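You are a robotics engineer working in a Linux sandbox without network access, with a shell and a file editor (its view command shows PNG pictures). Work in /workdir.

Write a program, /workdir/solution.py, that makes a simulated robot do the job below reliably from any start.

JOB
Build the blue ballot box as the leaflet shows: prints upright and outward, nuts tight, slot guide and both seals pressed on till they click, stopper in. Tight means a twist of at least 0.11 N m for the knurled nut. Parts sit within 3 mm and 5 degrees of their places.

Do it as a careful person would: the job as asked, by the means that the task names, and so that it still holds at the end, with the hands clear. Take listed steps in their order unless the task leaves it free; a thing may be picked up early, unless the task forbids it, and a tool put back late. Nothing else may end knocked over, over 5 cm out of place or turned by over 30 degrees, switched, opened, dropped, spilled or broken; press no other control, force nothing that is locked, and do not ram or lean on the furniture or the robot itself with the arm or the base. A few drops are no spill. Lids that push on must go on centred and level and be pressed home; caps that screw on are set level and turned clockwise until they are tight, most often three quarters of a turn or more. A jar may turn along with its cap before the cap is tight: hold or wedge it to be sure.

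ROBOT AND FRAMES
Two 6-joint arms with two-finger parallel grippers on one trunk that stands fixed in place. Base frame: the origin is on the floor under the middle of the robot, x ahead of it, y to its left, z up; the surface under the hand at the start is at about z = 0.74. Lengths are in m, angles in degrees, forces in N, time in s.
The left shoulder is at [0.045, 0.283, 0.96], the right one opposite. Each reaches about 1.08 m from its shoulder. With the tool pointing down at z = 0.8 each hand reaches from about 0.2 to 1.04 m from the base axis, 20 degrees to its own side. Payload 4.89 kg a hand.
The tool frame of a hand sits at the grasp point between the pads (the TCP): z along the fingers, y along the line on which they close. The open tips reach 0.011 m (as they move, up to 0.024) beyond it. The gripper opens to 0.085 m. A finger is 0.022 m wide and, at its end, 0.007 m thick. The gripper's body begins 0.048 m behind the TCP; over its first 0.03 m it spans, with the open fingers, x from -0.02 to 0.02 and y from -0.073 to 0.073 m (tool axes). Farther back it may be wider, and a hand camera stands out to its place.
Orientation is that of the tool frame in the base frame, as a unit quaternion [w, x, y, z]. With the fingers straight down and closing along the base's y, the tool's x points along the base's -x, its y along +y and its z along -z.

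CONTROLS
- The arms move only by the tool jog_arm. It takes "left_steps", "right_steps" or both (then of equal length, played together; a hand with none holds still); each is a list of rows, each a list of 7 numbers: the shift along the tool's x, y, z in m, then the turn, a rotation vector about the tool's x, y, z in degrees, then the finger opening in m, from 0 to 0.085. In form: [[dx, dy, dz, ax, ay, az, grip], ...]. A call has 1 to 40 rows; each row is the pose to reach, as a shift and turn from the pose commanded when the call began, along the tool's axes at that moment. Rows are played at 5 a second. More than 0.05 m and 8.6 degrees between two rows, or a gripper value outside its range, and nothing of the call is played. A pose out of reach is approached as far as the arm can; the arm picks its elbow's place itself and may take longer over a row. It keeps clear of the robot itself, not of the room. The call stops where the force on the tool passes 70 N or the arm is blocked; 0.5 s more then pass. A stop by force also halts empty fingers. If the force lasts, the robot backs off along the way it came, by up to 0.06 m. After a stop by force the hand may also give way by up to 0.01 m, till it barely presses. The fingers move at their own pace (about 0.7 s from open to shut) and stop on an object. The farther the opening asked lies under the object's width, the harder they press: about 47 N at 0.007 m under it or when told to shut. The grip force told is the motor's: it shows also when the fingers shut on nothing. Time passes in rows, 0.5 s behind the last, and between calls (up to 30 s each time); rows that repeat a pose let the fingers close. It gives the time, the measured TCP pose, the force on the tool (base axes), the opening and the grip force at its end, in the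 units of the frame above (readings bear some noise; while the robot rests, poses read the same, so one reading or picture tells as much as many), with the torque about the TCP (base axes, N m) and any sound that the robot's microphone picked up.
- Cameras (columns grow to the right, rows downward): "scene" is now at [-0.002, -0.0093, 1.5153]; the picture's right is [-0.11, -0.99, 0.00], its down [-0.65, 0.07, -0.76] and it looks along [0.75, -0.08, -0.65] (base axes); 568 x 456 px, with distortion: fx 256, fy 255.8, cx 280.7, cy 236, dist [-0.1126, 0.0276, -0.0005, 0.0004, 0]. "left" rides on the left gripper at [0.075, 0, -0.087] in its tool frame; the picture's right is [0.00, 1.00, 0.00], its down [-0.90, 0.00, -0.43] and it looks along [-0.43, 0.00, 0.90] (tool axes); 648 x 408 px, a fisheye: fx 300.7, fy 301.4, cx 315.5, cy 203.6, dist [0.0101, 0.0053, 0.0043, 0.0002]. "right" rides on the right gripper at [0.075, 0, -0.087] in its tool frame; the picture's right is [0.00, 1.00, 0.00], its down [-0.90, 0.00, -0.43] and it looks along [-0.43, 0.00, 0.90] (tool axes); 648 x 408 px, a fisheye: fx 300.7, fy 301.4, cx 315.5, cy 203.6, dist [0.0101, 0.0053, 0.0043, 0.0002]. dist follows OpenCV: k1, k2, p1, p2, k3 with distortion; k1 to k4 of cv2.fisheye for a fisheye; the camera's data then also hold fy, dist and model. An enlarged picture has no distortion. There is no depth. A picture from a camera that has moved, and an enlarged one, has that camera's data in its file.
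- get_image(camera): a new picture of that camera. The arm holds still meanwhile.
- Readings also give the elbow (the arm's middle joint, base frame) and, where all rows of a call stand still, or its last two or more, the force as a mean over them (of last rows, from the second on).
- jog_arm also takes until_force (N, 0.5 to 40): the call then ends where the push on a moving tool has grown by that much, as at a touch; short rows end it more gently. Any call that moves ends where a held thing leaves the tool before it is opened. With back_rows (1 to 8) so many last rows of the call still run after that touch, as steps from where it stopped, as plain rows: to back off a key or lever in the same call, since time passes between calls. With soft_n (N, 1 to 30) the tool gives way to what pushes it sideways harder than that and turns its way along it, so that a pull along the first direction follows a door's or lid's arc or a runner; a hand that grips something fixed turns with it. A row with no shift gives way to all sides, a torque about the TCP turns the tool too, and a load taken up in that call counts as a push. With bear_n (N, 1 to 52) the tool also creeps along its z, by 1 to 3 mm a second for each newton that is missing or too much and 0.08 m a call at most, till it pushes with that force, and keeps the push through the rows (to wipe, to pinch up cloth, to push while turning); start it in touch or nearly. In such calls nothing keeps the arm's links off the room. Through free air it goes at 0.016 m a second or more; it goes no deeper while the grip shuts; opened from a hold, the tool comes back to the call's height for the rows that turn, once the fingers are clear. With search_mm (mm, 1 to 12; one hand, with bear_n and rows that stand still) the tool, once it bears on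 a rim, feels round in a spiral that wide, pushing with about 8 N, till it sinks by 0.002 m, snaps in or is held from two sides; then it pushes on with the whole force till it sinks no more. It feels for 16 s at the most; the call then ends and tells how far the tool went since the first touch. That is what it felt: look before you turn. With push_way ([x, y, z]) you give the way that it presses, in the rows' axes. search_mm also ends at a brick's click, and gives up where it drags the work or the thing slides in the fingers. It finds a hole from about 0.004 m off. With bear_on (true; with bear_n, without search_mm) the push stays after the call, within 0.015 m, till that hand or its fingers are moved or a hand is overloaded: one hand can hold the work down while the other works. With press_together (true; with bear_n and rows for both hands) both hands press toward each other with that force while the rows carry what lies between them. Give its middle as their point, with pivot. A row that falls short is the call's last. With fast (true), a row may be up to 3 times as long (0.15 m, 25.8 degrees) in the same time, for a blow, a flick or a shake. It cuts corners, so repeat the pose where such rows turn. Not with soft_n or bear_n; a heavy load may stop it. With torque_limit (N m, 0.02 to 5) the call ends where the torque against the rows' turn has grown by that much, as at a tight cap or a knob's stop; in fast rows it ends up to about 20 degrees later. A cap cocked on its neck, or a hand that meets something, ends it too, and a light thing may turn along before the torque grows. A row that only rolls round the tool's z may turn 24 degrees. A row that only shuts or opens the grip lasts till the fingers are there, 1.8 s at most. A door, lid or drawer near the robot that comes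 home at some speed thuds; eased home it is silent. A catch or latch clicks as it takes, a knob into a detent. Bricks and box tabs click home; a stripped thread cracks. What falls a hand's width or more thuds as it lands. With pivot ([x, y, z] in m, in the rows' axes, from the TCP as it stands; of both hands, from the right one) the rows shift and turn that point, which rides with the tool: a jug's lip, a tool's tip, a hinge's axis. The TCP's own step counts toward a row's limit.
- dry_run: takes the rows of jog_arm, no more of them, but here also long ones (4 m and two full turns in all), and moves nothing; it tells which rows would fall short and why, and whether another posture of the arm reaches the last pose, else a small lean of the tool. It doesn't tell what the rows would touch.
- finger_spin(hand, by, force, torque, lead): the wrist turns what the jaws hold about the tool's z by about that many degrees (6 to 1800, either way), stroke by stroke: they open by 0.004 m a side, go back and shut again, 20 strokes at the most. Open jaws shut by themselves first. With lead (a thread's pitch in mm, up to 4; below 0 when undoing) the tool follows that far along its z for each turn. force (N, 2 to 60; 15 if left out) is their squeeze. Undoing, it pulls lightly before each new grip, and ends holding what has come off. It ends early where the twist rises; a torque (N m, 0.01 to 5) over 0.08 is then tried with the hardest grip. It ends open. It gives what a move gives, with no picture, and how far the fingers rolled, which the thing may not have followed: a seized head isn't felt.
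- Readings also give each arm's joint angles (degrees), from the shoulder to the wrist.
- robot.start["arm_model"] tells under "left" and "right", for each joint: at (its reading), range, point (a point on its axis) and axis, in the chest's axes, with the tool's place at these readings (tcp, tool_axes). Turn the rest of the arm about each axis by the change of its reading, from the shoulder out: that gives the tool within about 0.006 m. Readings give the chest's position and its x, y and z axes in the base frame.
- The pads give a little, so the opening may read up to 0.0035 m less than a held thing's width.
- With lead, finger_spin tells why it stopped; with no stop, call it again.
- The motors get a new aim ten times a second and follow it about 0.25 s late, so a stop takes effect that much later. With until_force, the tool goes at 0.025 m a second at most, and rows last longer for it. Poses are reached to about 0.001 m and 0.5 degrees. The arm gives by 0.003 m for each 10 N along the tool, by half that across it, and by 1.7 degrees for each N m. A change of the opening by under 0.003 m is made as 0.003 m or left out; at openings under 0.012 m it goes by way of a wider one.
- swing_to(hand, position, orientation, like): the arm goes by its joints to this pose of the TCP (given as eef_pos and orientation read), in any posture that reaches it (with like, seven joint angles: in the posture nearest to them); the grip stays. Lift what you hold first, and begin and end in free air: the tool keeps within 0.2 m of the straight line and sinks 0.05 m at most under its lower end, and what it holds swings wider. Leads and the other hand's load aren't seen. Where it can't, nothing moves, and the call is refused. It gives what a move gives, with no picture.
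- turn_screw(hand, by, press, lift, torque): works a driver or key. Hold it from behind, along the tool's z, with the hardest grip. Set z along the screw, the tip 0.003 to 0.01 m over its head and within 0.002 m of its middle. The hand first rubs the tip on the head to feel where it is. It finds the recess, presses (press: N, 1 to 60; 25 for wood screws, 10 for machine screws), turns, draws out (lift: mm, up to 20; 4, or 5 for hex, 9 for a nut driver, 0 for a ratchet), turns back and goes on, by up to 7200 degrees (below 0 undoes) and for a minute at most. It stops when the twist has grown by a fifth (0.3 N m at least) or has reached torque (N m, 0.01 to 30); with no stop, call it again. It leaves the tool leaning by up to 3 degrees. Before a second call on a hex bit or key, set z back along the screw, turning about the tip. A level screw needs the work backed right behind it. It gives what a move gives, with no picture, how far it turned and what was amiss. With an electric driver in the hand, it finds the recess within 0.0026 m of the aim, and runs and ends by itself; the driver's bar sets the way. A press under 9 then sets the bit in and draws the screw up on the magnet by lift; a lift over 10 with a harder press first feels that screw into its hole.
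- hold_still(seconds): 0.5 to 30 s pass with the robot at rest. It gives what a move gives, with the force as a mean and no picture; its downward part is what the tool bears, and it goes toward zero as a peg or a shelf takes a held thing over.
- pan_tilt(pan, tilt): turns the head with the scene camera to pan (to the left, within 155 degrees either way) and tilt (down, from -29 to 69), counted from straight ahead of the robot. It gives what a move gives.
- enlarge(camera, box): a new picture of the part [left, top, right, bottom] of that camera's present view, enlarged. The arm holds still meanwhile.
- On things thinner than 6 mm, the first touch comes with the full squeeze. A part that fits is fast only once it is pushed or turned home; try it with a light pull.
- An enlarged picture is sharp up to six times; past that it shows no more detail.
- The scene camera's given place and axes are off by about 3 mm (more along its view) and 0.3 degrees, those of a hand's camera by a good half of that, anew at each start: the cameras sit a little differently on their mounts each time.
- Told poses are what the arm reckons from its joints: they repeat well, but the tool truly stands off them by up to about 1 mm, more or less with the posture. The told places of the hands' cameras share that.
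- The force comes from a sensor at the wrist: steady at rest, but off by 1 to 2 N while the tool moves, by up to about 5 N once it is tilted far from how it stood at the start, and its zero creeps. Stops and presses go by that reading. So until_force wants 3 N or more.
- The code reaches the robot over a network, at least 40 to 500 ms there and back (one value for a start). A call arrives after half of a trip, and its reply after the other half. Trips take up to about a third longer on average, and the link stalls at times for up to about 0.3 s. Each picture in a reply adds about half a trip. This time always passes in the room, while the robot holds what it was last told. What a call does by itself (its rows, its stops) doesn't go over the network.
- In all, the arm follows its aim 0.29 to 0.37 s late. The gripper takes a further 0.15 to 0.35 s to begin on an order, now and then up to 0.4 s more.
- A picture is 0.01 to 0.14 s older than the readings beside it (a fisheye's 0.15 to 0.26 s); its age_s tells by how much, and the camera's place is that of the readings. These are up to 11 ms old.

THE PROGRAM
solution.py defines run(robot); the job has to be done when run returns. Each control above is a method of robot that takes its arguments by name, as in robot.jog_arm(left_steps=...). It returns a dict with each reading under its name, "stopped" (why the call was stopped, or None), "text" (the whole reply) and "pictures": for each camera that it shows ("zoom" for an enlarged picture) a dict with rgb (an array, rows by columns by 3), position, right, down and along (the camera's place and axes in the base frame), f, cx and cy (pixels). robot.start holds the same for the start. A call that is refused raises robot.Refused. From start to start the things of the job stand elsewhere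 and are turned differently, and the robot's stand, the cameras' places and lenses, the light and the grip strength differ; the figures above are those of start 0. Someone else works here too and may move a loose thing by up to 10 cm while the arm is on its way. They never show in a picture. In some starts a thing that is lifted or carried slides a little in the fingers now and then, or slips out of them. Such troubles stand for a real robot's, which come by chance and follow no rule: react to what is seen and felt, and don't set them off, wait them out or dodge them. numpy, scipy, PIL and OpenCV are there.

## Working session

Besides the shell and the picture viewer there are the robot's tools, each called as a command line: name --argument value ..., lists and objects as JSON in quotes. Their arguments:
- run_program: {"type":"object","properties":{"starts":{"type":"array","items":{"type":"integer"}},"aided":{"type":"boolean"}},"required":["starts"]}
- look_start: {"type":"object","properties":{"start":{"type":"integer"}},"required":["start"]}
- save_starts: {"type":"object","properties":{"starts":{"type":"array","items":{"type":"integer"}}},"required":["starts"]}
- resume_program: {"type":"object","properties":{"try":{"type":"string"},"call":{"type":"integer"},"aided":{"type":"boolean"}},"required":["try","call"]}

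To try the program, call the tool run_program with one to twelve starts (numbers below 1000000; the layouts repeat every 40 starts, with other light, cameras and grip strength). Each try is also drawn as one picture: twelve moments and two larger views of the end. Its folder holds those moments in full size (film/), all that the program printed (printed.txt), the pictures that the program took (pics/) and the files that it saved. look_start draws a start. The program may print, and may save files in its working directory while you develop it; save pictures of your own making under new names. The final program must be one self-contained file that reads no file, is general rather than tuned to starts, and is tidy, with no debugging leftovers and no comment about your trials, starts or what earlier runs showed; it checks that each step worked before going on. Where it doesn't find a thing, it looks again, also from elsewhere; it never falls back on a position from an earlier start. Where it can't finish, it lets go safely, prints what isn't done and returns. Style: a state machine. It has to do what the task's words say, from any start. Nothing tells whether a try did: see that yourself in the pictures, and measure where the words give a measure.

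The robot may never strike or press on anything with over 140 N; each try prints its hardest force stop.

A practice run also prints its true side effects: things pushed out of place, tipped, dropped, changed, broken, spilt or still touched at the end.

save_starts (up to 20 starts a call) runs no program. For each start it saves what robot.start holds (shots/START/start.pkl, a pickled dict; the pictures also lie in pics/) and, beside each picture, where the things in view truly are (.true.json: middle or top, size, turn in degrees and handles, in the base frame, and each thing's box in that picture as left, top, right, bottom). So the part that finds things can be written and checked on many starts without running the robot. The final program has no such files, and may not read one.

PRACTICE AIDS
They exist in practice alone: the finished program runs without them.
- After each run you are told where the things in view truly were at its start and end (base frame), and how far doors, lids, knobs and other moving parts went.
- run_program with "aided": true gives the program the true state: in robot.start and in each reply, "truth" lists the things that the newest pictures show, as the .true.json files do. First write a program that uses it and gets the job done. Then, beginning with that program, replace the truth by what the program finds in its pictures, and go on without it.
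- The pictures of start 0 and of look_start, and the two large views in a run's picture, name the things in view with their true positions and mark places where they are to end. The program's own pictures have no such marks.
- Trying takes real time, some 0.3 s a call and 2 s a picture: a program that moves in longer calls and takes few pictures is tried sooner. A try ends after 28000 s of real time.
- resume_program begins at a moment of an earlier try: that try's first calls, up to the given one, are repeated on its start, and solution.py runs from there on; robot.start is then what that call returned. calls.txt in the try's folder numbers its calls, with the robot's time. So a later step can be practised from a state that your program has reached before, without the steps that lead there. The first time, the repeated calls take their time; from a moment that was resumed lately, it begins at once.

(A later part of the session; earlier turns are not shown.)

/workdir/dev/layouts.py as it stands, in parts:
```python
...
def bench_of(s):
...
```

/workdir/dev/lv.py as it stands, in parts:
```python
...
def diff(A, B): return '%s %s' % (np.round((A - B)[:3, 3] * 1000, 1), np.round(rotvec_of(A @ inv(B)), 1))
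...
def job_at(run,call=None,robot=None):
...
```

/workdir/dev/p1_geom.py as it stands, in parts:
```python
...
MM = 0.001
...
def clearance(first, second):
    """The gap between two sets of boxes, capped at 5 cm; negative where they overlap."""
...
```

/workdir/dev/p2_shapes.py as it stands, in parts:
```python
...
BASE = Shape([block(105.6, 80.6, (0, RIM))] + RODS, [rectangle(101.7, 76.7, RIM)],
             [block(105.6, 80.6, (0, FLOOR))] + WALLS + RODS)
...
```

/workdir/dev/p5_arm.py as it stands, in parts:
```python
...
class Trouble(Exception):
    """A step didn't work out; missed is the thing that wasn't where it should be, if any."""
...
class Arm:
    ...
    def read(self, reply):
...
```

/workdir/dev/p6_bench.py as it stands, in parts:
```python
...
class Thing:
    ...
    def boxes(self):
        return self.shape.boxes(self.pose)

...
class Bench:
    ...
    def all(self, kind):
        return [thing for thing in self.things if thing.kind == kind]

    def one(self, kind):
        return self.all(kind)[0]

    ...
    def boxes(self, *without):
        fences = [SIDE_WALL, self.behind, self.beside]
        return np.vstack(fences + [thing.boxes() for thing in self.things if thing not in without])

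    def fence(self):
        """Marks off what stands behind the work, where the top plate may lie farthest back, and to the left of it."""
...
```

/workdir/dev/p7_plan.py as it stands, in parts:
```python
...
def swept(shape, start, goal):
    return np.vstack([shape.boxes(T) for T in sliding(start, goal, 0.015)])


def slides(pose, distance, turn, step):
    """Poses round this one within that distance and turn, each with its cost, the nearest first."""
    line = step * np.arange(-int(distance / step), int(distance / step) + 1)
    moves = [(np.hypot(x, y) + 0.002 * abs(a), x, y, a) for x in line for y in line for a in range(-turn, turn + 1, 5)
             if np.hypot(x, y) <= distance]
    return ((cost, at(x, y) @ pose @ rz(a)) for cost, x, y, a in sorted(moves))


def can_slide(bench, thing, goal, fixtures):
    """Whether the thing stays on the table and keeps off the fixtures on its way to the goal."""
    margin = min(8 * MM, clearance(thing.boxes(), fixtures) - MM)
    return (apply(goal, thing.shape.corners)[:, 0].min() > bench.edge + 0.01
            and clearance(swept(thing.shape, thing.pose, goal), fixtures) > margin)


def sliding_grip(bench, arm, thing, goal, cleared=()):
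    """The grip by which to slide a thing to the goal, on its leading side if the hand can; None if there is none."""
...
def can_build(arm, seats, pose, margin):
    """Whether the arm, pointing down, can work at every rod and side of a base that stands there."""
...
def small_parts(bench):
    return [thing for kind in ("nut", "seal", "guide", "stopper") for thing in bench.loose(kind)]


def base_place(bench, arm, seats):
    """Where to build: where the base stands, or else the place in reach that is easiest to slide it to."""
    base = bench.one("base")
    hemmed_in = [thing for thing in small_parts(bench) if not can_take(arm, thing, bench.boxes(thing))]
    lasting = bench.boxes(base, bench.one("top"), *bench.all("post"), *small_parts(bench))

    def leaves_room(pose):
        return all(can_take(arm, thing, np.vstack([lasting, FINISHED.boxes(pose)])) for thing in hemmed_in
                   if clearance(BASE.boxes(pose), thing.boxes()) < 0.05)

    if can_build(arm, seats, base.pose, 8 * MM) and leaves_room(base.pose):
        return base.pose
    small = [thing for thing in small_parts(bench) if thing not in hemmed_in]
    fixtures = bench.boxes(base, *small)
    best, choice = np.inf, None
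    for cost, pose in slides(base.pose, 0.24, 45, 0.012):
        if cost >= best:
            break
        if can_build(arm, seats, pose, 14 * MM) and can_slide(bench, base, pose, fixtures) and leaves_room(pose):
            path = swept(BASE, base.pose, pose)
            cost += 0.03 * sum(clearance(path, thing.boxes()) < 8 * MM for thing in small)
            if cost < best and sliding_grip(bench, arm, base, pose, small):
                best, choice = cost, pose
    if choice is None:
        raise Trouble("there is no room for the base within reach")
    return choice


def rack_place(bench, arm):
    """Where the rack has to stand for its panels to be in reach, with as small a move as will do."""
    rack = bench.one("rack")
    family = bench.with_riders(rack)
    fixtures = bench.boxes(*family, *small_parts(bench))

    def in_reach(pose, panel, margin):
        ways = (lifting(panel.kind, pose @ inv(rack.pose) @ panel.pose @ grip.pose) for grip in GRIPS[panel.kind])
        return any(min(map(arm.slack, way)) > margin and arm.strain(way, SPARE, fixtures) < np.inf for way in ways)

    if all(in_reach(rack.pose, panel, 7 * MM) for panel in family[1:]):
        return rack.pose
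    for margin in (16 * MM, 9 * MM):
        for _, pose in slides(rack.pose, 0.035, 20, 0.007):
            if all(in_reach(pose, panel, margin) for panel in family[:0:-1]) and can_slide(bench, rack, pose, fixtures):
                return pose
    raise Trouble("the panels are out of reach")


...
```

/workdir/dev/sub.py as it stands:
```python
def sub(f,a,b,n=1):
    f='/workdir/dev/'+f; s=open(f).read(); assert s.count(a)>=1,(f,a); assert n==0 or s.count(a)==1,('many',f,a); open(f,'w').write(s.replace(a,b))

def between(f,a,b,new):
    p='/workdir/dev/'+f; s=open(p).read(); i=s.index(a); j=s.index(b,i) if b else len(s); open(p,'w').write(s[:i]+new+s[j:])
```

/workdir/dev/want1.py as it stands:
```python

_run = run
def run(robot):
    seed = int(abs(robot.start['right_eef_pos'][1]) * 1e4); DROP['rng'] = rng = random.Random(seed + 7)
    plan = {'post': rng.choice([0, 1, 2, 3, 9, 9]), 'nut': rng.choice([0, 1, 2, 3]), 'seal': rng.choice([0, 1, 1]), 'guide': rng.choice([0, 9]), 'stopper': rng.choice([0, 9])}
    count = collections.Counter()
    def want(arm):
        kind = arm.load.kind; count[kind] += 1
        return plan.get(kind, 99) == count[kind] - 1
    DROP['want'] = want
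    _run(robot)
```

```bash
cd /workdir && export OMP_NUM_THREADS=1 && cat > /tmp/t5.py <<'E'
exec(open('/workdir/dev/lv.py').read())
for src in ('fake','026_start104','023_start64'):
    job=job_at('026_start104' if src=='fake' else src,24); b=job.bench; arm=job.builder.right
    if src=='fake': b=bench_of(24); b.edge=0.59; b.fence()
    else:
        h=b.one('holder'); f=np.mean([p.pose[:3,3] for p in b.all('post')],0); h.pose[:2,3]=f[:2]
    base=b.one('base'); small=small_parts(b); fx=b.boxes(base,*small); n=0; t0=time.time(); print(src,'clear',clearance(base.boxes(),fx))
    for cost,pose in slides(base.pose,0.24,45,0.012):
        if cost>0.2: break
        if can_build(arm,job.seats,pose,0.014):
            c=clearance(swept(BASE,base.pose,pose),fx)
            if c>0.003: print('  ',round(cost,3),diff(pose,base.pose),round(c,4),can_slide(b,base,pose,fx),sliding_grip(b,arm,base,pose,small) is not None); n+=1
        if n>5: break
    print(time.time()-t0)
E
python3 /tmp/t5.py
```

```text
fake clear 0.023387911398867978
   0.173 [-60. -84.   0.] [  0.   0. -35.] 0.0037 False True
   0.183 [-60. -84.   0.] [  0.   0. -40.] 0.0044 False True
   0.184 [-60. -72.   0.] [  0.   0. -45.] 0.0034 False True
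   0.193 [-60. -84.   0.] [  0.   0. -45.] 0.0072 False True
6.260543346405029
026_start104 clear 0.023733025443577083
   0.111 [ -24. -108.    0.] [0. 0. 0.] 0.005 False True
   0.173 [-60. -84.   0.] [  0.   0. -35.] 0.0035 False True
   0.183 [-60. -84.   0.] [  0.   0. -40.] 0.0038 False True
   0.184 [-60. -72.   0.] [  0.   0. -45.] 0.0037 False True
   0.193 [-60. -84.   0.] [  0.   0. -45.] 0.0074 False True
7.064253568649292
023_start64 clear 0.02422812962981897
   0.173 [-60. -84.   0.] [  0.   0. -35.] 0.0038 False True
   0.183 [-60. -84.   0.] [  0.   0. -40.] 0.0041 False True
   0.184 [-60. -72.   0.] [  0.   0. -45.] 0.0038 False True
   0.193 [-60. -84.   0.] [  0.   0. -45.] 0.0077 False True
6.552055835723877
```

```bash
cd /workdir && export OMP_NUM_THREADS=1 && python3 - <<'E'
exec(open('/workdir/dev/sub.py').read())
sub('p7_plan.py', '''def can_slide(bench, thing, goal, fixtures):
    """Whether the thing stays on the table and keeps off the fixtures on its way to the goal."""
    margin = min(8 * MM, clearance(thing.boxes(), fixtures) - MM)''', '''def can_slide(bench, thing, goal, fixtures, berth=8 * MM):
    """Whether the thing stays on the table and keeps off the fixtures on its way to the goal."""
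    margin = min(berth, clearance(thing.boxes(), fixtures) - MM)''')
between('p7_plan.py', "    best, choice = np.inf, None\n    for cost, pose in slides(base.pose", "def rack_place", '''    for slack, berth in ((14 * MM, 8 * MM), (10 * MM, 2 * MM)):
        best, choice = np.inf, None
        for cost, pose in slides(base.pose, 0.24, 45, 0.012):
            if cost >= best:
                break
            if can_build(arm, seats, pose, slack) and can_slide(bench, base, pose, fixtures, berth) and leaves_room(pose):
                path = swept(BASE, base.pose, pose)
                cost += 0.03 * sum(clearance(path, thing.boxes()) < 8 * MM for thing in small)
                if cost < best and sliding_grip(bench, arm, base, pose, small):
                    best, choice = cost, pose
        if choice is not None:
            return choice
    raise Trouble("there is no room for the base within reach")


''')
E
python3 dev/fake.py 24; dev/build.sh dev/debug.py dev/drops.py dev/want1.py && echo built
```

```text
The ballot box is built.
24 t 1141 calls 352 cpu 36 ASIDE:seal SLIDE:base(-24,-108,0) nut20
built
```

run_program --starts '[116,158,140,141,142,143,144,145,106,122]'

```text
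start 116: the program ran to its end; ended at 2019 s after 737 calls; force stops 0; side effects: none; picture: runs/027_start116/film.png
truly, at the start (base frame, m): ballot box base middle [0.781, -0.109, 0.816], turned -90.0 degrees; corner post middle [0.74, 0.27, 0.805], turned -85.0 degrees; corner post middle [0.744, 0.215, 0.805], turned -85.0 degrees; corner post middle [0.748, 0.159, 0.805], turned -85.0 degrees; corner post middle [0.753, 0.103, 0.805], turned -85.0 degrees; window panel middle [0.836, 0.137, 0.803], turned -87.0 degrees; window panel middle [0.872, 0.138, 0.803], turned -87.0 degrees; printed panel middle [0.908, 0.14, 0.803], turned -87.0 degrees; printed panel middle [0.944, 0.142, 0.803], turned -87.0 degrees; ballot box top plate middle [0.887, -0.356, 0.76], turned -87.0 degrees; slot stopper middle [0.702, -0.618, 0.749], turned 97.0 degrees; slot guide middle [0.731, -0.386, 0.749], turned -94.0 degrees; knurled nut middle [0.65, -0.573, 0.747], turned 95.0 degrees; red seal middle [0.852, -0.541, 0.748], turned -75.0 degrees; red seal middle [0.664, -0.506, 0.748], turned -19.0 degrees; knurled nut middle [0.673, -0.285, 0.747], turned 24.0 degrees
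truly, at the end (base frame, m): ballot box base middle [0.791, -0.124, 0.816], turned -83.0 degrees; corner post middle [0.845, -0.026, 0.805], turned 7.0 degrees; corner post middle [0.737, -0.221, 0.805], turned -81.0 degrees; corner post middle [0.867, -0.206, 0.805], turned -83.0 degrees; corner post middle [0.716, -0.043, 0.805], turned -174.0 degrees; window panel middle [0.781, -0.034, 0.805], turned -173.0 degrees; window panel middle [0.803, -0.214, 0.805], turned -173.0 degrees; printed panel middle [0.857, -0.115, 0.805], turned 97.0 degrees; printed panel middle [0.726, -0.131, 0.805], turned -83.0 degrees; ballot box top plate middle [0.791, -0.123, 0.88], turned 97.0 degrees; slot stopper middle [0.824, -0.12, 0.88], turned -83.0 degrees; slot guide middle [0.823, -0.119, 0.867], turned 97.0 degrees; knurled nut middle [0.716, -0.043, 0.871], turned 124.0 degrees; red seal middle [0.867, -0.206, 0.89], turned -101.0 degrees; knurled nut middle [0.738, -0.221, 0.871], turned -150.0 degrees; red seal middle [0.716, -0.043, 0.89], turned 35.0 degrees
POSTS: the post has left the fingers
NUTS: the nut has left the fingers
SEALS: the seal doesn't find its opening
RECOVER: the right hand was held up on its way
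SEALS: the top has been moved
SEALS: the seal has left the fingers
The ballot box is built.
 737 2019.2 end wall 3554 cpu 338

start 158: the program ran to its end; ended at 1073 s after 316 calls; force stops 0; side effects: bu post0 on the floor; picture: runs/027_start158/film.png
truly, at the start (base frame, m): ballot box base middle [0.833, -0.167, 0.816], turned 176.0 degrees; corner post middle [0.641, 0.178, 0.805], turned -83.0 degrees; corner post middle [0.648, 0.122, 0.805], turned -83.0 degrees; corner post middle [0.654, 0.066, 0.805], turned -83.0 degrees; corner post middle [0.661, 0.011, 0.805], turned -83.0 degrees; window panel middle [0.791, 0.087, 0.803], turned -63.0 degrees; window panel middle [0.823, 0.104, 0.803], turned -63.0 degrees; printed panel middle [0.855, 0.12, 0.803], turned -63.0 degrees; printed panel middle [0.887, 0.136, 0.803], turned -63.0 degrees; ballot box top plate middle [0.9, -0.448, 0.76], turned -86.0 degrees; slot stopper middle [0.717, -0.674, 0.749], turned -49.0 degrees; slot guide middle [0.744, -0.442, 0.749], turned -107.0 degrees; knurled nut middle [0.693, -0.333, 0.747], turned -53.0 degrees; red seal middle [0.662, -0.602, 0.748], turned 29.0 degrees; knurled nut middle [0.663, -0.179, 0.747], turned -60.0 degrees; red seal middle [0.64, -0.336, 0.748], turned 31.0 degrees
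truly, at the end (base frame, m): ballot box base middle [0.788, -0.167, 0.816], turned 166.0 degrees; corner post middle [0.653, 0.153, 0.011], turned -127.0 degrees; corner post middle [0.859, -0.252, 0.805], turned -104.0 degrees; corner post middle [0.891, -0.126, 0.805], turned -104.0 degrees; corner post middle [0.685, -0.208, 0.805], turned -104.0 degrees; window panel middle [0.791, 0.087, 0.803], turned -63.0 degrees; window panel middle [0.823, 0.104, 0.803], turned -63.0 degrees; printed panel middle [0.855, 0.12, 0.803], turned -63.0 degrees; printed panel middle [0.887, 0.136, 0.803], turned -63.0 degrees; ballot box top plate middle [0.9, -0.448, 0.76], turned -86.0 degrees; slot stopper middle [0.717, -0.674, 0.749], turned -49.0 degrees; slot guide middle [0.744, -0.442, 0.749], turned -107.0 degrees; knurled nut middle [0.693, -0.333, 0.747], turned -53.0 degrees; red seal middle [0.662, -0.602, 0.748], turned 29.0 degrees; knurled nut middle [0.648, -0.12, 0.747], turned -52.0 degrees; red seal middle [0.64, -0.336, 0.748], turned 31.0 degrees
POSTS: the post has left the fingers
POSTS: the post has left the fingers
RECOVER: no post is to be seen
Not done: 1 x post, 2 x window, 2 x printed, 1 x top, 4 x nut, 2 x seal, 1 x guide, 1 x stopper
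 316 1073.1 end wall 1765 cpu 439

start 140: the program ran to its end; ended at 1650 s after 466 calls; force stops 0; side effects: none; picture: runs/027_start140/film.png
truly, at the start (base frame, m): ballot box base middle [0.805, -0.098, 0.816], turned 175.0 degrees; corner post middle [0.718, 0.232, 0.805], turned -93.0 degrees; corner post middle [0.715, 0.176, 0.805], turned -93.0 degrees; corner post middle [0.712, 0.12, 0.805], turned -93.0 degrees; corner post middle [0.709, 0.064, 0.805], turned -93.0 degrees; window panel middle [0.841, 0.112, 0.803], turned -90.0 degrees; window panel middle [0.877, 0.112, 0.803], turned -90.0 degrees; printed panel middle [0.913, 0.112, 0.803], turned -90.0 degrees; printed panel middle [0.949, 0.112, 0.803], turned -90.0 degrees; ballot box top plate middle [0.893, -0.364, 0.76], turned -78.0 degrees; slot stopper middle [0.812, -0.566, 0.754], turned -117.0 degrees; slot guide middle [0.638, -0.219, 0.749], turned 78.0 degrees; knurled nut middle [0.719, -0.287, 0.747], turned -168.0 degrees; red seal middle [0.632, -0.492, 0.748], turned -148.0 degrees; knurled nut middle [0.737, -0.36, 0.747], turned -81.0 degrees; red seal middle [0.629, -0.318, 0.748], turned -168.0 degrees
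truly, at the end (base frame, m): ballot box base middle [0.748, -0.074, 0.816], turned 174.0 degrees; corner post middle [0.664, 0.0, 0.805], turned -96.0 degrees; corner post middle [0.831, -0.148, 0.805], turned -95.0 degrees; corner post middle [0.843, -0.017, 0.805], turned -95.0 degrees; corner post middle [0.651, -0.13, 0.805], turned 85.0 degrees; window panel middle [0.657, -0.066, 0.805], turned -96.0 degrees; window panel middle [0.837, -0.084, 0.805], turned -96.0 degrees; printed panel middle [0.913, 0.141, 0.803], turned -90.0 degrees; printed panel middle [0.949, 0.113, 0.803], turned -90.0 degrees; ballot box top plate middle [0.893, -0.364, 0.76], turned -78.0 degrees; slot stopper middle [0.812, -0.566, 0.754], turned -117.0 degrees; slot guide middle [0.638, -0.219, 0.749], turned 78.0 degrees; knurled nut middle [0.719, -0.287, 0.747], turned -168.0 degrees; red seal middle [0.632, -0.492, 0.748], turned -148.0 degrees; knurled nut middle [0.737, -0.36, 0.747], turned -81.0 degrees; red seal middle [0.629, -0.318, 0.748], turned -168.0 degrees
POSTS: the post has left the fingers
POSTS: the post has left the fingers
POSTS: the post has left the fingers
PANELS: the printed has left the fingers
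RECOVER: no printed is to be seen
Not done: 2 x printed, 1 x top, 4 x nut, 2 x seal, 1 x guide, 1 x stopper
 466 1649.7 end wall 2724 cpu 820

start 141: the program ran to its end; ended at 713 s after 205 calls; force stops 0; side effects: bu post3 on the floor; picture: runs/027_start141/film.png
truly, at the start (base frame, m): ballot box base middle [0.832, -0.146, 0.816], turned -79.0 degrees; corner post middle [0.737, 0.263, 0.805], turned -98.0 degrees; corner post middle [0.729, 0.207, 0.805], turned -98.0 degrees; corner post middle [0.721, 0.152, 0.805], turned -98.0 degrees; corner post middle [0.714, 0.096, 0.805], turned -98.0 degrees; window panel middle [0.825, 0.153, 0.803], turned -83.0 degrees; window panel middle [0.861, 0.157, 0.803], turned -83.0 degrees; printed panel middle [0.897, 0.161, 0.803], turned -83.0 degrees; printed panel middle [0.932, 0.165, 0.803], turned -83.0 degrees; ballot box top plate middle [0.878, -0.41, 0.76], turned -102.0 degrees; slot stopper middle [0.608, -0.472, 0.754], turned 93.0 degrees; slot guide middle [0.962, -0.213, 0.749], turned 90.0 degrees; knurled nut middle [0.65, -0.404, 0.747], turned -130.0 degrees; red seal middle [0.7, -0.28, 0.748], turned -100.0 degrees; knurled nut middle [0.757, 0.022, 0.747], turned 146.0 degrees; red seal middle [0.623, -0.617, 0.748], turned 67.0 degrees
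truly, at the end (base frame, m): ballot box base middle [0.797, -0.146, 0.816], turned -78.0 degrees; corner post middle [0.737, 0.263, 0.805], turned -98.0 degrees; corner post middle [0.729, 0.207, 0.805], turned -98.0 degrees; corner post middle [0.721, 0.152, 0.805], turned -98.0 degrees; corner post middle [0.704, 0.043, 0.011], turned 67.0 degrees; window panel middle [0.825, 0.153, 0.803], turned -83.0 degrees; window panel middle [0.861, 0.157, 0.803], turned -83.0 degrees; printed panel middle [0.897, 0.161, 0.803], turned -83.0 degrees; printed panel middle [0.932, 0.165, 0.803], turned -83.0 degrees; ballot box top plate middle [0.878, -0.41, 0.76], turned -102.0 degrees; slot stopper middle [0.608, -0.472, 0.754], turned 93.0 degrees; slot guide middle [0.829, -0.679, 0.749], turned -45.0 degrees; knurled nut middle [0.65, -0.404, 0.747], turned -130.0 degrees; red seal middle [0.7, -0.28, 0.748], turned -100.0 degrees; knurled nut middle [0.757, 0.022, 0.747], turned 146.0 degrees; red seal middle [0.623, -0.617, 0.748], turned 67.0 degrees
POSTS: the post has left the fingers
RECOVER: no post is to be seen
Not done: 4 x post, 2 x window, 2 x printed, 1 x top, 4 x nut, 2 x seal, 1 x guide, 1 x stopper
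 205  712.7 end wall 1351 cpu 341

start 142: the program ran to its end; ended at 1692 s after 572 calls; force stops 0; side effects: bu seal0 on the floor; picture: runs/027_start142/film.png
truly, at the start (base frame, m): ballot box base middle [0.783, -0.104, 0.816], turned -97.0 degrees; corner post middle [0.651, 0.241, 0.805], turned -82.0 degrees; corner post middle [0.659, 0.186, 0.805], turned -82.0 degrees; corner post middle [0.666, 0.13, 0.805], turned -82.0 degrees; corner post middle [0.674, 0.075, 0.805], turned -82.0 degrees; window panel middle [0.797, 0.121, 0.803], turned -85.0 degrees; window panel middle [0.833, 0.124, 0.803], turned -85.0 degrees; printed panel middle [0.868, 0.127, 0.803], turned -85.0 degrees; printed panel middle [0.904, 0.13, 0.803], turned -85.0 degrees; ballot box top plate middle [0.915, -0.411, 0.76], turned -96.0 degrees; slot stopper middle [0.768, -0.614, 0.754], turned 145.0 degrees; slot guide middle [0.78, -0.311, 0.749], turned -99.0 degrees; knurled nut middle [0.732, -0.382, 0.747], turned 5.0 degrees; red seal middle [0.648, -0.165, 0.748], turned 23.0 degrees; knurled nut middle [0.683, -0.569, 0.747], turned 91.0 degrees; red seal middle [0.731, -0.689, 0.748], turned -60.0 degrees
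truly, at the end (base frame, m): ballot box base middle [0.771, -0.116, 0.816], turned -97.0 degrees; corner post middle [0.847, -0.034, 0.805], turned -94.0 degrees; corner post middle [0.696, -0.197, 0.805], turned -97.0 degrees; corner post middle [0.825, -0.213, 0.805], turned -99.0 degrees; corner post middle [0.718, -0.018, 0.805], turned -97.0 degrees; window panel middle [0.783, -0.026, 0.805], turned 173.0 degrees; window panel middle [0.761, -0.205, 0.805], turned 173.0 degrees; printed panel middle [0.837, -0.124, 0.805], turned 83.0 degrees; printed panel middle [0.707, -0.107, 0.805], turned -97.0 degrees; ballot box top plate middle [0.771, -0.115, 0.88], turned 83.0 degrees; slot stopper middle [0.768, -0.614, 0.754], turned 145.0 degrees; slot guide middle [0.78, -0.311, 0.749], turned -99.0 degrees; knurled nut middle [0.696, -0.197, 0.871], turned 10.0 degrees; red seal middle [0.488, -0.09, 0.008], turned 35.0 degrees; knurled nut middle [0.718, -0.018, 0.871], turned 101.0 degrees; red seal middle [0.731, -0.689, 0.748], turned -60.0 degrees
NUTS: the nut has left the fingers
SEALS: the seal doesn't find its opening
SEALS: the seal has left the fingers
RECOVER: no seal is to be seen
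Not done: 2 x seal, 1 x guide, 1 x stopper
 572 1691.8 end wall 3038 cpu 270

start 143: the program ran to its end; ended at 724 s after 247 calls; force stops 0; side effects: none; picture: runs/027_start143/film.png
truly, at the start (base frame, m): ballot box base middle [0.779, -0.125, 0.816], turned 85.0 degrees; corner post middle [0.671, 0.223, 0.805], turned -71.0 degrees; corner post middle [0.689, 0.17, 0.805], turned -71.0 degrees; corner post middle [0.707, 0.117, 0.805], turned -71.0 degrees; corner post middle [0.725, 0.064, 0.805], turned -71.0 degrees; window panel middle [0.817, 0.088, 0.803], turned -85.0 degrees; window panel middle [0.852, 0.091, 0.803], turned -85.0 degrees; printed panel middle [0.888, 0.094, 0.803], turned -85.0 degrees; printed panel middle [0.924, 0.097, 0.803], turned -85.0 degrees; ballot box top plate middle [0.961, -0.514, 0.76], turned -152.0 degrees; slot stopper middle [0.63, -0.415, 0.754], turned 97.0 degrees; slot guide middle [0.731, -0.32, 0.749], turned -103.0 degrees; knurled nut middle [0.635, -0.259, 0.747], turned 76.0 degrees; red seal middle [0.731, -0.597, 0.748], turned 155.0 degrees; knurled nut middle [0.816, -0.305, 0.747], turned 148.0 degrees; red seal middle [0.793, -0.362, 0.748], turned -151.0 degrees
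truly, at the end (base frame, m): ballot box base middle [0.779, -0.126, 0.816], turned 85.0 degrees; corner post middle [0.852, -0.041, 0.805], turned -95.0 degrees; corner post middle [0.707, -0.21, 0.805], turned -96.0 degrees; corner post middle [0.836, -0.22, 0.805], turned 86.0 degrees; corner post middle [0.722, -0.03, 0.805], turned -95.0 degrees; window panel middle [0.787, -0.036, 0.805], turned 175.0 degrees; window panel middle [0.756, -0.157, 0.756], turned 142.0 degrees; printed panel middle [0.888, 0.094, 0.803], turned -85.0 degrees; printed panel middle [0.924, 0.097, 0.803], turned -85.0 degrees; ballot box top plate middle [0.961, -0.514, 0.76], turned -152.0 degrees; slot stopper middle [0.63, -0.415, 0.754], turned 97.0 degrees; slot guide middle [0.731, -0.32, 0.749], turned -103.0 degrees; knurled nut middle [0.635, -0.259, 0.747], turned 76.0 degrees; red seal middle [0.731, -0.597, 0.748], turned 155.0 degrees; knurled nut middle [0.816, -0.305, 0.747], turned 148.0 degrees; red seal middle [0.793, -0.362, 0.748], turned -151.0 degrees
POSTS: the right hand was held up on its way
POSTS: the post has left the fingers
POSTS: the post has left the fingers
PANELS: the window has left the fingers
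PANELS: the left hand can't get at the window panel
PANELS: the left hand can't get at the window panel
PANELS: the left hand can't get at the window panel
PANELS: the left hand can't get at the window panel
PANELS: the left hand can't get at the window panel
PANELS: the left hand can't get at the window panel
PANELS: the left hand can't get at the window panel
Not done: 1 x window, 2 x printed, 1 x top, 4 x nut, 2 x seal, 1 x guide, 1 x stopper
 247  723.8 end wall 1378 cpu 261

start 144: the program ran to its end; ended at 488 s after 149 calls; force stops 0; side effects: none; picture: runs/027_start144/film.png
truly, at the start (base frame, m): ballot box base middle [0.856, -0.128, 0.816], turned 88.0 degrees; corner post middle [0.678, 0.062, 0.805], turned -77.0 degrees; corner post middle [0.691, 0.007, 0.805], turned -77.0 degrees; corner post middle [0.704, -0.047, 0.805], turned -77.0 degrees; corner post middle [0.717, -0.102, 0.805], turned -77.0 degrees; window panel middle [0.834, 0.119, 0.803], turned -84.0 degrees; window panel middle [0.87, 0.122, 0.803], turned -84.0 degrees; printed panel middle [0.906, 0.126, 0.803], turned -84.0 degrees; printed panel middle [0.942, 0.129, 0.803], turned -84.0 degrees; ballot box top plate middle [0.867, -0.455, 0.76], turned -90.0 degrees; slot stopper middle [0.669, -0.574, 0.754], turned -27.0 degrees; slot guide middle [0.852, -0.624, 0.749], turned -5.0 degrees; knurled nut middle [0.702, -0.236, 0.747], turned -45.0 degrees; red seal middle [0.647, -0.402, 0.748], turned -11.0 degrees; knurled nut middle [0.656, -0.197, 0.747], turned 56.0 degrees; red seal middle [0.729, -0.318, 0.748], turned -17.0 degrees
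truly, at the end (base frame, m): ballot box base middle [0.83, -0.234, 0.816], turned 89.0 degrees; corner post middle [0.678, 0.062, 0.805], turned -76.0 degrees; corner post middle [0.691, 0.007, 0.805], turned -76.0 degrees; corner post middle [0.704, -0.047, 0.805], turned -76.0 degrees; corner post middle [0.73, -0.165, 0.757], turned 103.0 degrees; window panel middle [0.834, 0.119, 0.803], turned -84.0 degrees; window panel middle [0.87, 0.122, 0.803], turned -84.0 degrees; printed panel middle [0.906, 0.126, 0.803], turned -84.0 degrees; printed panel middle [0.942, 0.129, 0.803], turned -84.0 degrees; ballot box top plate middle [0.867, -0.455, 0.76], turned -90.0 degrees; slot stopper middle [0.669, -0.574, 0.754], turned -27.0 degrees; slot guide middle [0.852, -0.624, 0.749], turned -5.0 degrees; knurled nut middle [0.702, -0.236, 0.747], turned -45.0 degrees; red seal middle [0.647, -0.402, 0.748], turned -11.0 degrees; knurled nut middle [0.656, -0.197, 0.747], turned 56.0 degrees; red seal middle [0.726, -0.401, 0.748], turned -17.0 degrees
POSTS: the post has left the fingers
POSTS: the post has left the fingers
POSTS: no hand can get at the post
POSTS: no hand can get at the post
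POSTS: no hand can get at the post
POSTS: no hand can get at the post
POSTS: no hand can get at the post
POSTS: no hand can get at the post
Not done: 4 x post, 2 x window, 2 x printed, 1 x top, 4 x nut, 2 x seal, 1 x guide, 1 x stopper
 149  487.8 end wall 1097 cpu 281

start 145: the program ran to its end; ended at 1557 s after 574 calls; force stops 0; side effects: none; picture: runs/027_start145/film.png
truly, at the start (base frame, m): ballot box base middle [0.788, -0.223, 0.816], turned -97.0 degrees; corner post middle [0.731, 0.139, 0.805], turned -100.0 degrees; corner post middle [0.721, 0.084, 0.805], turned -100.0 degrees; corner post middle [0.711, 0.028, 0.805], turned -100.0 degrees; corner post middle [0.701, -0.027, 0.805], turned -100.0 degrees; window panel middle [0.857, 0.019, 0.803], turned -62.0 degrees; window panel middle [0.888, 0.036, 0.803], turned -62.0 degrees; printed panel middle [0.92, 0.053, 0.803], turned -62.0 degrees; printed panel middle [0.952, 0.07, 0.803], turned -62.0 degrees; ballot box top plate middle [0.965, -0.591, 0.76], turned -16.0 degrees; slot stopper middle [0.829, -0.739, 0.754], turned 12.0 degrees; slot guide middle [0.97, -0.296, 0.749], turned 62.0 degrees; knurled nut middle [0.79, -0.376, 0.747], turned 86.0 degrees; red seal middle [0.731, -0.436, 0.748], turned 163.0 degrees; knurled nut middle [0.71, -0.597, 0.747], turned -171.0 degrees; red seal middle [0.728, -0.508, 0.748], turned -135.0 degrees
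truly, at the end (base frame, m): ballot box base middle [0.787, -0.224, 0.816], turned -97.0 degrees; corner post middle [0.863, -0.142, 0.805], turned -98.0 degrees; corner post middle [0.711, -0.305, 0.805], turned -97.0 degrees; corner post middle [0.84, -0.321, 0.805], turned -97.0 degrees; corner post middle [0.734, -0.126, 0.805], turned -98.0 degrees; window panel middle [0.799, -0.134, 0.805], turned 173.0 degrees; window panel middle [0.776, -0.313, 0.805], turned 173.0 degrees; printed panel middle [0.851, -0.232, 0.805], turned 83.0 degrees; printed panel middle [0.722, -0.216, 0.805], turned -97.0 degrees; ballot box top plate middle [0.787, -0.223, 0.88], turned 83.0 degrees; slot stopper middle [0.82, -0.227, 0.88], turned 83.0 degrees; slot guide middle [0.819, -0.227, 0.867], turned 83.0 degrees; knurled nut middle [0.863, -0.143, 0.871], turned 8.0 degrees; red seal middle [0.734, -0.126, 0.89], turned -165.0 degrees; knurled nut middle [0.711, -0.305, 0.871], turned -151.0 degrees; red seal middle [0.84, -0.321, 0.89], turned -98.0 degrees
TOP: the top has left the fingers
NUTS: the fingers missed the nut
NUTS: the nut has left the fingers
SEALS: the seal has left the fingers
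The ballot box is built.
 574 1557.0 end wall 2979 cpu 294

start 106: the program ran to its end; ended at 886 s after 335 calls; force stops 0; side effects: none; picture: runs/027_start106/film.png
truly, at the start (base frame, m): ballot box base middle [0.914, -0.117, 0.816], turned -158.0 degrees; corner post middle [0.748, 0.234, 0.805], turned -97.0 degrees; corner post middle [0.741, 0.178, 0.805], turned -97.0 degrees; corner post middle [0.735, 0.122, 0.805], turned -97.0 degrees; corner post middle [0.728, 0.067, 0.805], turned -97.0 degrees; window panel middle [0.866, 0.135, 0.803], turned -80.0 degrees; window panel middle [0.902, 0.141, 0.803], turned -80.0 degrees; printed panel middle [0.937, 0.147, 0.803], turned -80.0 degrees; printed panel middle [0.973, 0.153, 0.803], turned -80.0 degrees; ballot box top plate middle [0.966, -0.373, 0.76], turned -87.0 degrees; slot stopper middle [0.677, -0.503, 0.754], turned 79.0 degrees; slot guide middle [0.807, -0.34, 0.749], turned -61.0 degrees; knurled nut middle [0.659, -0.134, 0.747], turned 62.0 degrees; red seal middle [0.715, -0.424, 0.748], turned 27.0 degrees; knurled nut middle [0.692, -0.317, 0.747], turned 21.0 degrees; red seal middle [0.792, -0.599, 0.748], turned 92.0 degrees
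truly, at the end (base frame, m): ballot box base middle [0.8, -0.173, 0.816], turned -149.0 degrees; corner post middle [0.911, -0.183, 0.805], turned -149.0 degrees; corner post middle [0.689, -0.164, 0.805], turned -60.0 degrees; corner post middle [0.757, -0.276, 0.805], turned -59.0 degrees; corner post middle [0.843, -0.071, 0.805], turned 122.0 degrees; window panel middle [0.877, -0.126, 0.805], turned 121.0 degrees; window panel middle [0.722, -0.219, 0.805], turned 121.0 degrees; printed panel middle [0.834, -0.229, 0.805], turned 31.0 degrees; printed panel middle [0.766, -0.117, 0.805], turned -149.0 degrees; ballot box top plate middle [0.799, -0.173, 0.88], turned 31.0 degrees; slot stopper middle [0.677, -0.503, 0.754], turned 79.0 degrees; slot guide middle [0.807, -0.34, 0.749], turned -61.0 degrees; knurled nut middle [0.659, -0.134, 0.747], turned 62.0 degrees; red seal middle [0.715, -0.424, 0.748], turned 27.0 degrees; knurled nut middle [0.692, -0.317, 0.747], turned 21.0 degrees; red seal middle [0.792, -0.599, 0.748], turned 92.0 degrees
POSTS: the post has left the fingers
POSTS: the post has left the fingers
NUTS: the nut has left the fingers
Traceback (most recent call last):
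  File "solution.py", line 2201, in run
    job.state = job.step()
                ~~~~~~~~^^
  File "solution.py", line 1996, in step
    return handlers.get(self.state, self.fit_next)()
           ~~~~~~~~~~~~~~~~~~~~~~~~~~~~~~~~~~~~~~~^^
  File "solution.py", line 2077, in recover
    self.builder.find_again(missed)
    ~~~~~~~~~~~~~~~~~~~~~~~^^^^^^^^
  File "solution.py", line 2144, in g
    r = f(s, *a, **k)
  File "solution.py", line 1598, in find_again
    found = self.hunt(thing.kind, thing.pose[:2, 3], [pose for pose, _ in haunts])
  File "solution.py", line 2144, in g
    r = f(s, *a, **k)
  File "solution.py", line 1575, in hunt
    pose, weight = self.bench.find_fallen(kind, views, hints, mirages)
                   ~~~~~~~~~~~~~~~~~~~~~~^^^^^^^^^^^^^^^^^^^^^^^^^^^^^
  File "solution.py", line 2161, in _logged_fallen
    t0 = time.process_time(); pose, w = _find_fallen(s, kind, views, hints, mirages)
                                        ~~~~~~~~~~~~^^^^^^^^^^^^^^^^^^^^^^^^^^^^^^^^
  File "solution.py", line 1117, in find_fallen
    return fallen(kind, [view.only(mask) for view, mask in zip(views, masks)], self.ground, hints)
  File "solution.py", line 746, in fallen
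    guesses, pitch = sweep(views, kind, ground, 4 if len(views) == 1 else 1)
                     ~~~~~^^^^^^^^^^^^^^^^^^^^^^^^^^^^^^^^^^^^^^^^^^^^^^^^^^
  File "solution.py", line 713, in sweep
    scores = [sum(rank(each, shape, T + shifts, (), pitch / pixel / 2, 70) for each in views) for T in poses]
              ~~~^^^^^^^^^^^^^^^^^^^^^^^^^^^^^^^^^^^^^^^^^^^^^^^^^^^^^^^^^^^^^^^^^^^^^^^^^^^^
  File "solution.py", line 713, in <genexpr>
    scores = [sum(rank(each, shape, T + shifts, (), pitch / pixel / 2, 70) for each in views) for T in poses]
                  ~~~~^^^^^^^^^^^^^^^^^^^^^^^^^^^^^^^^^^^^^^^^^^^^^^^^^^^^
  File "solution.py", line 490, in rank
    field = sample(view.edge_field(blur), uv)
  File "solution.py", line 394, in sample
    return cv2.remap(image, uv[..., 0], uv[..., 1], cv2.INTER_LINEAR)
           ~~~~~~~~~^^^^^^^^^^^^^^^^^^^^^^^^^^^^^^^^^^^^^^^^^^^^^^^^^
cv2.error: OpenCV(4.12.0) /io/opencv/modules/imgproc/src/imgwarp.cpp:1713: error: (-215:Assertion failed) dst.cols < SHRT_MAX && dst.rows < SHRT_MAX && src.cols < SHRT_MAX && src.rows < SHRT_MAX in function 'remap'

start 122: the program ran to its end; ended at 730 s after 311 calls; force stops 0; side effects: none; picture: runs/027_start122/film.png
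truly, at the start (base frame, m): ballot box base middle [0.875, -0.225, 0.816], turned 118.0 degrees; corner post middle [0.767, 0.155, 0.805], turned -94.0 degrees; corner post middle [0.763, 0.099, 0.805], turned -94.0 degrees; corner post middle [0.76, 0.043, 0.805], turned -94.0 degrees; corner post middle [0.757, -0.013, 0.805], turned -94.0 degrees; window panel middle [0.839, 0.068, 0.803], turned -89.0 degrees; window panel middle [0.875, 0.068, 0.803], turned -89.0 degrees; printed panel middle [0.911, 0.069, 0.803], turned -89.0 degrees; printed panel middle [0.947, 0.069, 0.803], turned -89.0 degrees; ballot box top plate middle [1.031, -0.585, 0.76], turned -99.0 degrees; slot stopper middle [0.704, -0.469, 0.754], turned -118.0 degrees; slot guide middle [0.847, -0.482, 0.749], turned 178.0 degrees; knurled nut middle [0.874, -0.418, 0.747], turned -57.0 degrees; red seal middle [0.682, -0.659, 0.748], turned 11.0 degrees; knurled nut middle [0.737, -0.661, 0.747], turned 76.0 degrees; red seal middle [0.691, -0.566, 0.748], turned 45.0 degrees
truly, at the end (base frame, m): ballot box base middle [0.827, -0.226, 0.816], turned 118.0 degrees; corner post middle [0.844, -0.116, 0.805], turned -62.0 degrees; corner post middle [0.811, -0.335, 0.805], turned -63.0 degrees; corner post middle [0.927, -0.275, 0.805], turned -62.0 degrees; corner post middle [0.728, -0.176, 0.805], turned -63.0 degrees; window panel middle [0.786, -0.146, 0.805], turned -152.0 degrees; window panel middle [0.87, -0.306, 0.805], turned -153.0 degrees; printed panel middle [0.885, -0.196, 0.805], turned 118.0 degrees; printed panel middle [0.769, -0.255, 0.805], turned -62.0 degrees; ballot box top plate middle [0.827, -0.226, 0.88], turned -62.0 degrees; slot stopper middle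 [0.704, -0.469, 0.754], turned -118.0 degrees; slot guide middle [0.847, -0.485, 0.749], turned 176.0 degrees; knurled nut middle [0.874, -0.418, 0.747], turned -57.0 degrees; red seal middle [0.682, -0.659, 0.748], turned 11.0 degrees; knurled nut middle [0.889, -0.455, 0.749], turned -173.0 degrees; red seal middle [0.691, -0.566, 0.748], turned 45.0 degrees
TOP: the top has left the fingers
NUTS: the nut has left the fingers
Traceback (most recent call last):
  File "solution.py", line 2201, in run
    job.state = job.step()
                ~~~~~~~~^^
  File "solution.py", line 1996, in step
    return handlers.get(self.state, self.fit_next)()
           ~~~~~~~~~~~~~~~~~~~~~~~~~~~~~~~~~~~~~~~^^
  File "solution.py", line 2077, in recover
    self.builder.find_again(missed)
    ~~~~~~~~~~~~~~~~~~~~~~~^^^^^^^^
  File "solution.py", line 2144, in g
    r = f(s, *a, **k)
  File "solution.py", line 1598, in find_again
    found = self.hunt(thing.kind, thing.pose[:2, 3], [pose for pose, _ in haunts])
  File "solution.py", line 2144, in g
    r = f(s, *a, **k)
  File "solution.py", line 1575, in hunt
    pose, weight = self.bench.find_fallen(kind, views, hints, mirages)
                   ~~~~~~~~~~~~~~~~~~~~~~^^^^^^^^^^^^^^^^^^^^^^^^^^^^^
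  File "solution.py", line 2161, in _logged_fallen
    t0 = time.process_time(); pose, w = _find_fallen(s, kind, views, hints, mirages)
                                        ~~~~~~~~~~~~^^^^^^^^^^^^^^^^^^^^^^^^^^^^^^^^
  File "solution.py", line 1117, in find_fallen
    return fallen(kind, [view.only(mask) for view, mask in zip(views, masks)], self.ground, hints)
  File "solution.py", line 746, in fallen
    guesses, pitch = sweep(views, kind, ground, 4 if len(views) == 1 else 1)
                     ~~~~~^^^^^^^^^^^^^^^^^^^^^^^^^^^^^^^^^^^^^^^^^^^^^^^^^^
  File "solution.py", line 713, in sweep
    scores = [sum(rank(each, shape, T + shifts, (), pitch / pixel / 2, 70) for each in views) for T in poses]
              ~~~^^^^^^^^^^^^^^^^^^^^^^^^^^^^^^^^^^^^^^^^^^^^^^^^^^^^^^^^^^^^^^^^^^^^^^^^^^^^
  File "solution.py", line 713, in <genexpr>
    scores = [sum(rank(each, shape, T + shifts, (), pitch / pixel / 2, 70) for each in views) for T in poses]
                  ~~~~^^^^^^^^^^^^^^^^^^^^^^^^^^^^^^^^^^^^^^^^^^^^^^^^^^^^
  File "solution.py", line 490, in rank
    field = sample(view.edge_field(blur), uv)
  File "solution.py", line 394, in sample
    return cv2.remap(image, uv[..., 0], uv[..., 1], cv2.INTER_LINEAR)
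           ~~~~~~~~~^^^^^^^^^^^^^^^^^^^^^^^^^^^^^^^^^^^^^^^^^^^^^^^^^
cv2.error: OpenCV(4.12.0) /io/opencv/modules/imgproc/src/imgwarp.cpp:1713: error: (-215:Assertion failed) dst.cols < SHRT_MAX && dst.rows < SHRT_MAX && src.cols < SHRT_MAX && src.rows < SHRT_MAX in function 'remap'
```

```bash
cd /workdir; ls; ls dev bak; wc -l dev/p*.py; mkdir -p bak/c8 && cp dev/*.py dev/*.sh bak/c8/
```

```text
bak
dev
pics
runs
shots
solution.py
start0
tmp
bak:
c3
c4
c5
c6
c7
dev_0350
dev_0540

dev:
build.sh
closeset.py
debug.py
debug_old.py
dr.py
drops.py
e1.py
e10.py
e11.py
e12.py
e2.py
e3.py
e4.py
e5.py
e6.py
e7.py
e8.py
e9.py
ef.sh
evalfall.py
exp_drop.py
fake.py
fakeall.sh
fakedrop.py
fd.sh
kin.py
layouts.py
lf.py
lib0.py
lv.py
meas.py
mont.py
p1_geom.py
p2_shapes.py
p3_vision.py
p4_find.py
p5_arm.py
p6_bench.py
p7_plan.py
p8_skills.py
p9_job.py
probes.py
refit.py
resume.sh
shifts.py
showdrops.py
sub.py
tools.py
tr.sh
tx.py
want1.py
why.py
   214 dev/p1_geom.py
    80 dev/p2_shapes.py
   234 dev/p3_vision.py
   224 dev/p4_find.py
   250 dev/p5_arm.py
   286 dev/p6_bench.py
   174 dev/p7_plan.py
   501 dev/p8_skills.py
   134 dev/p9_job.py
    10 dev/probes.py
  2107 total
```

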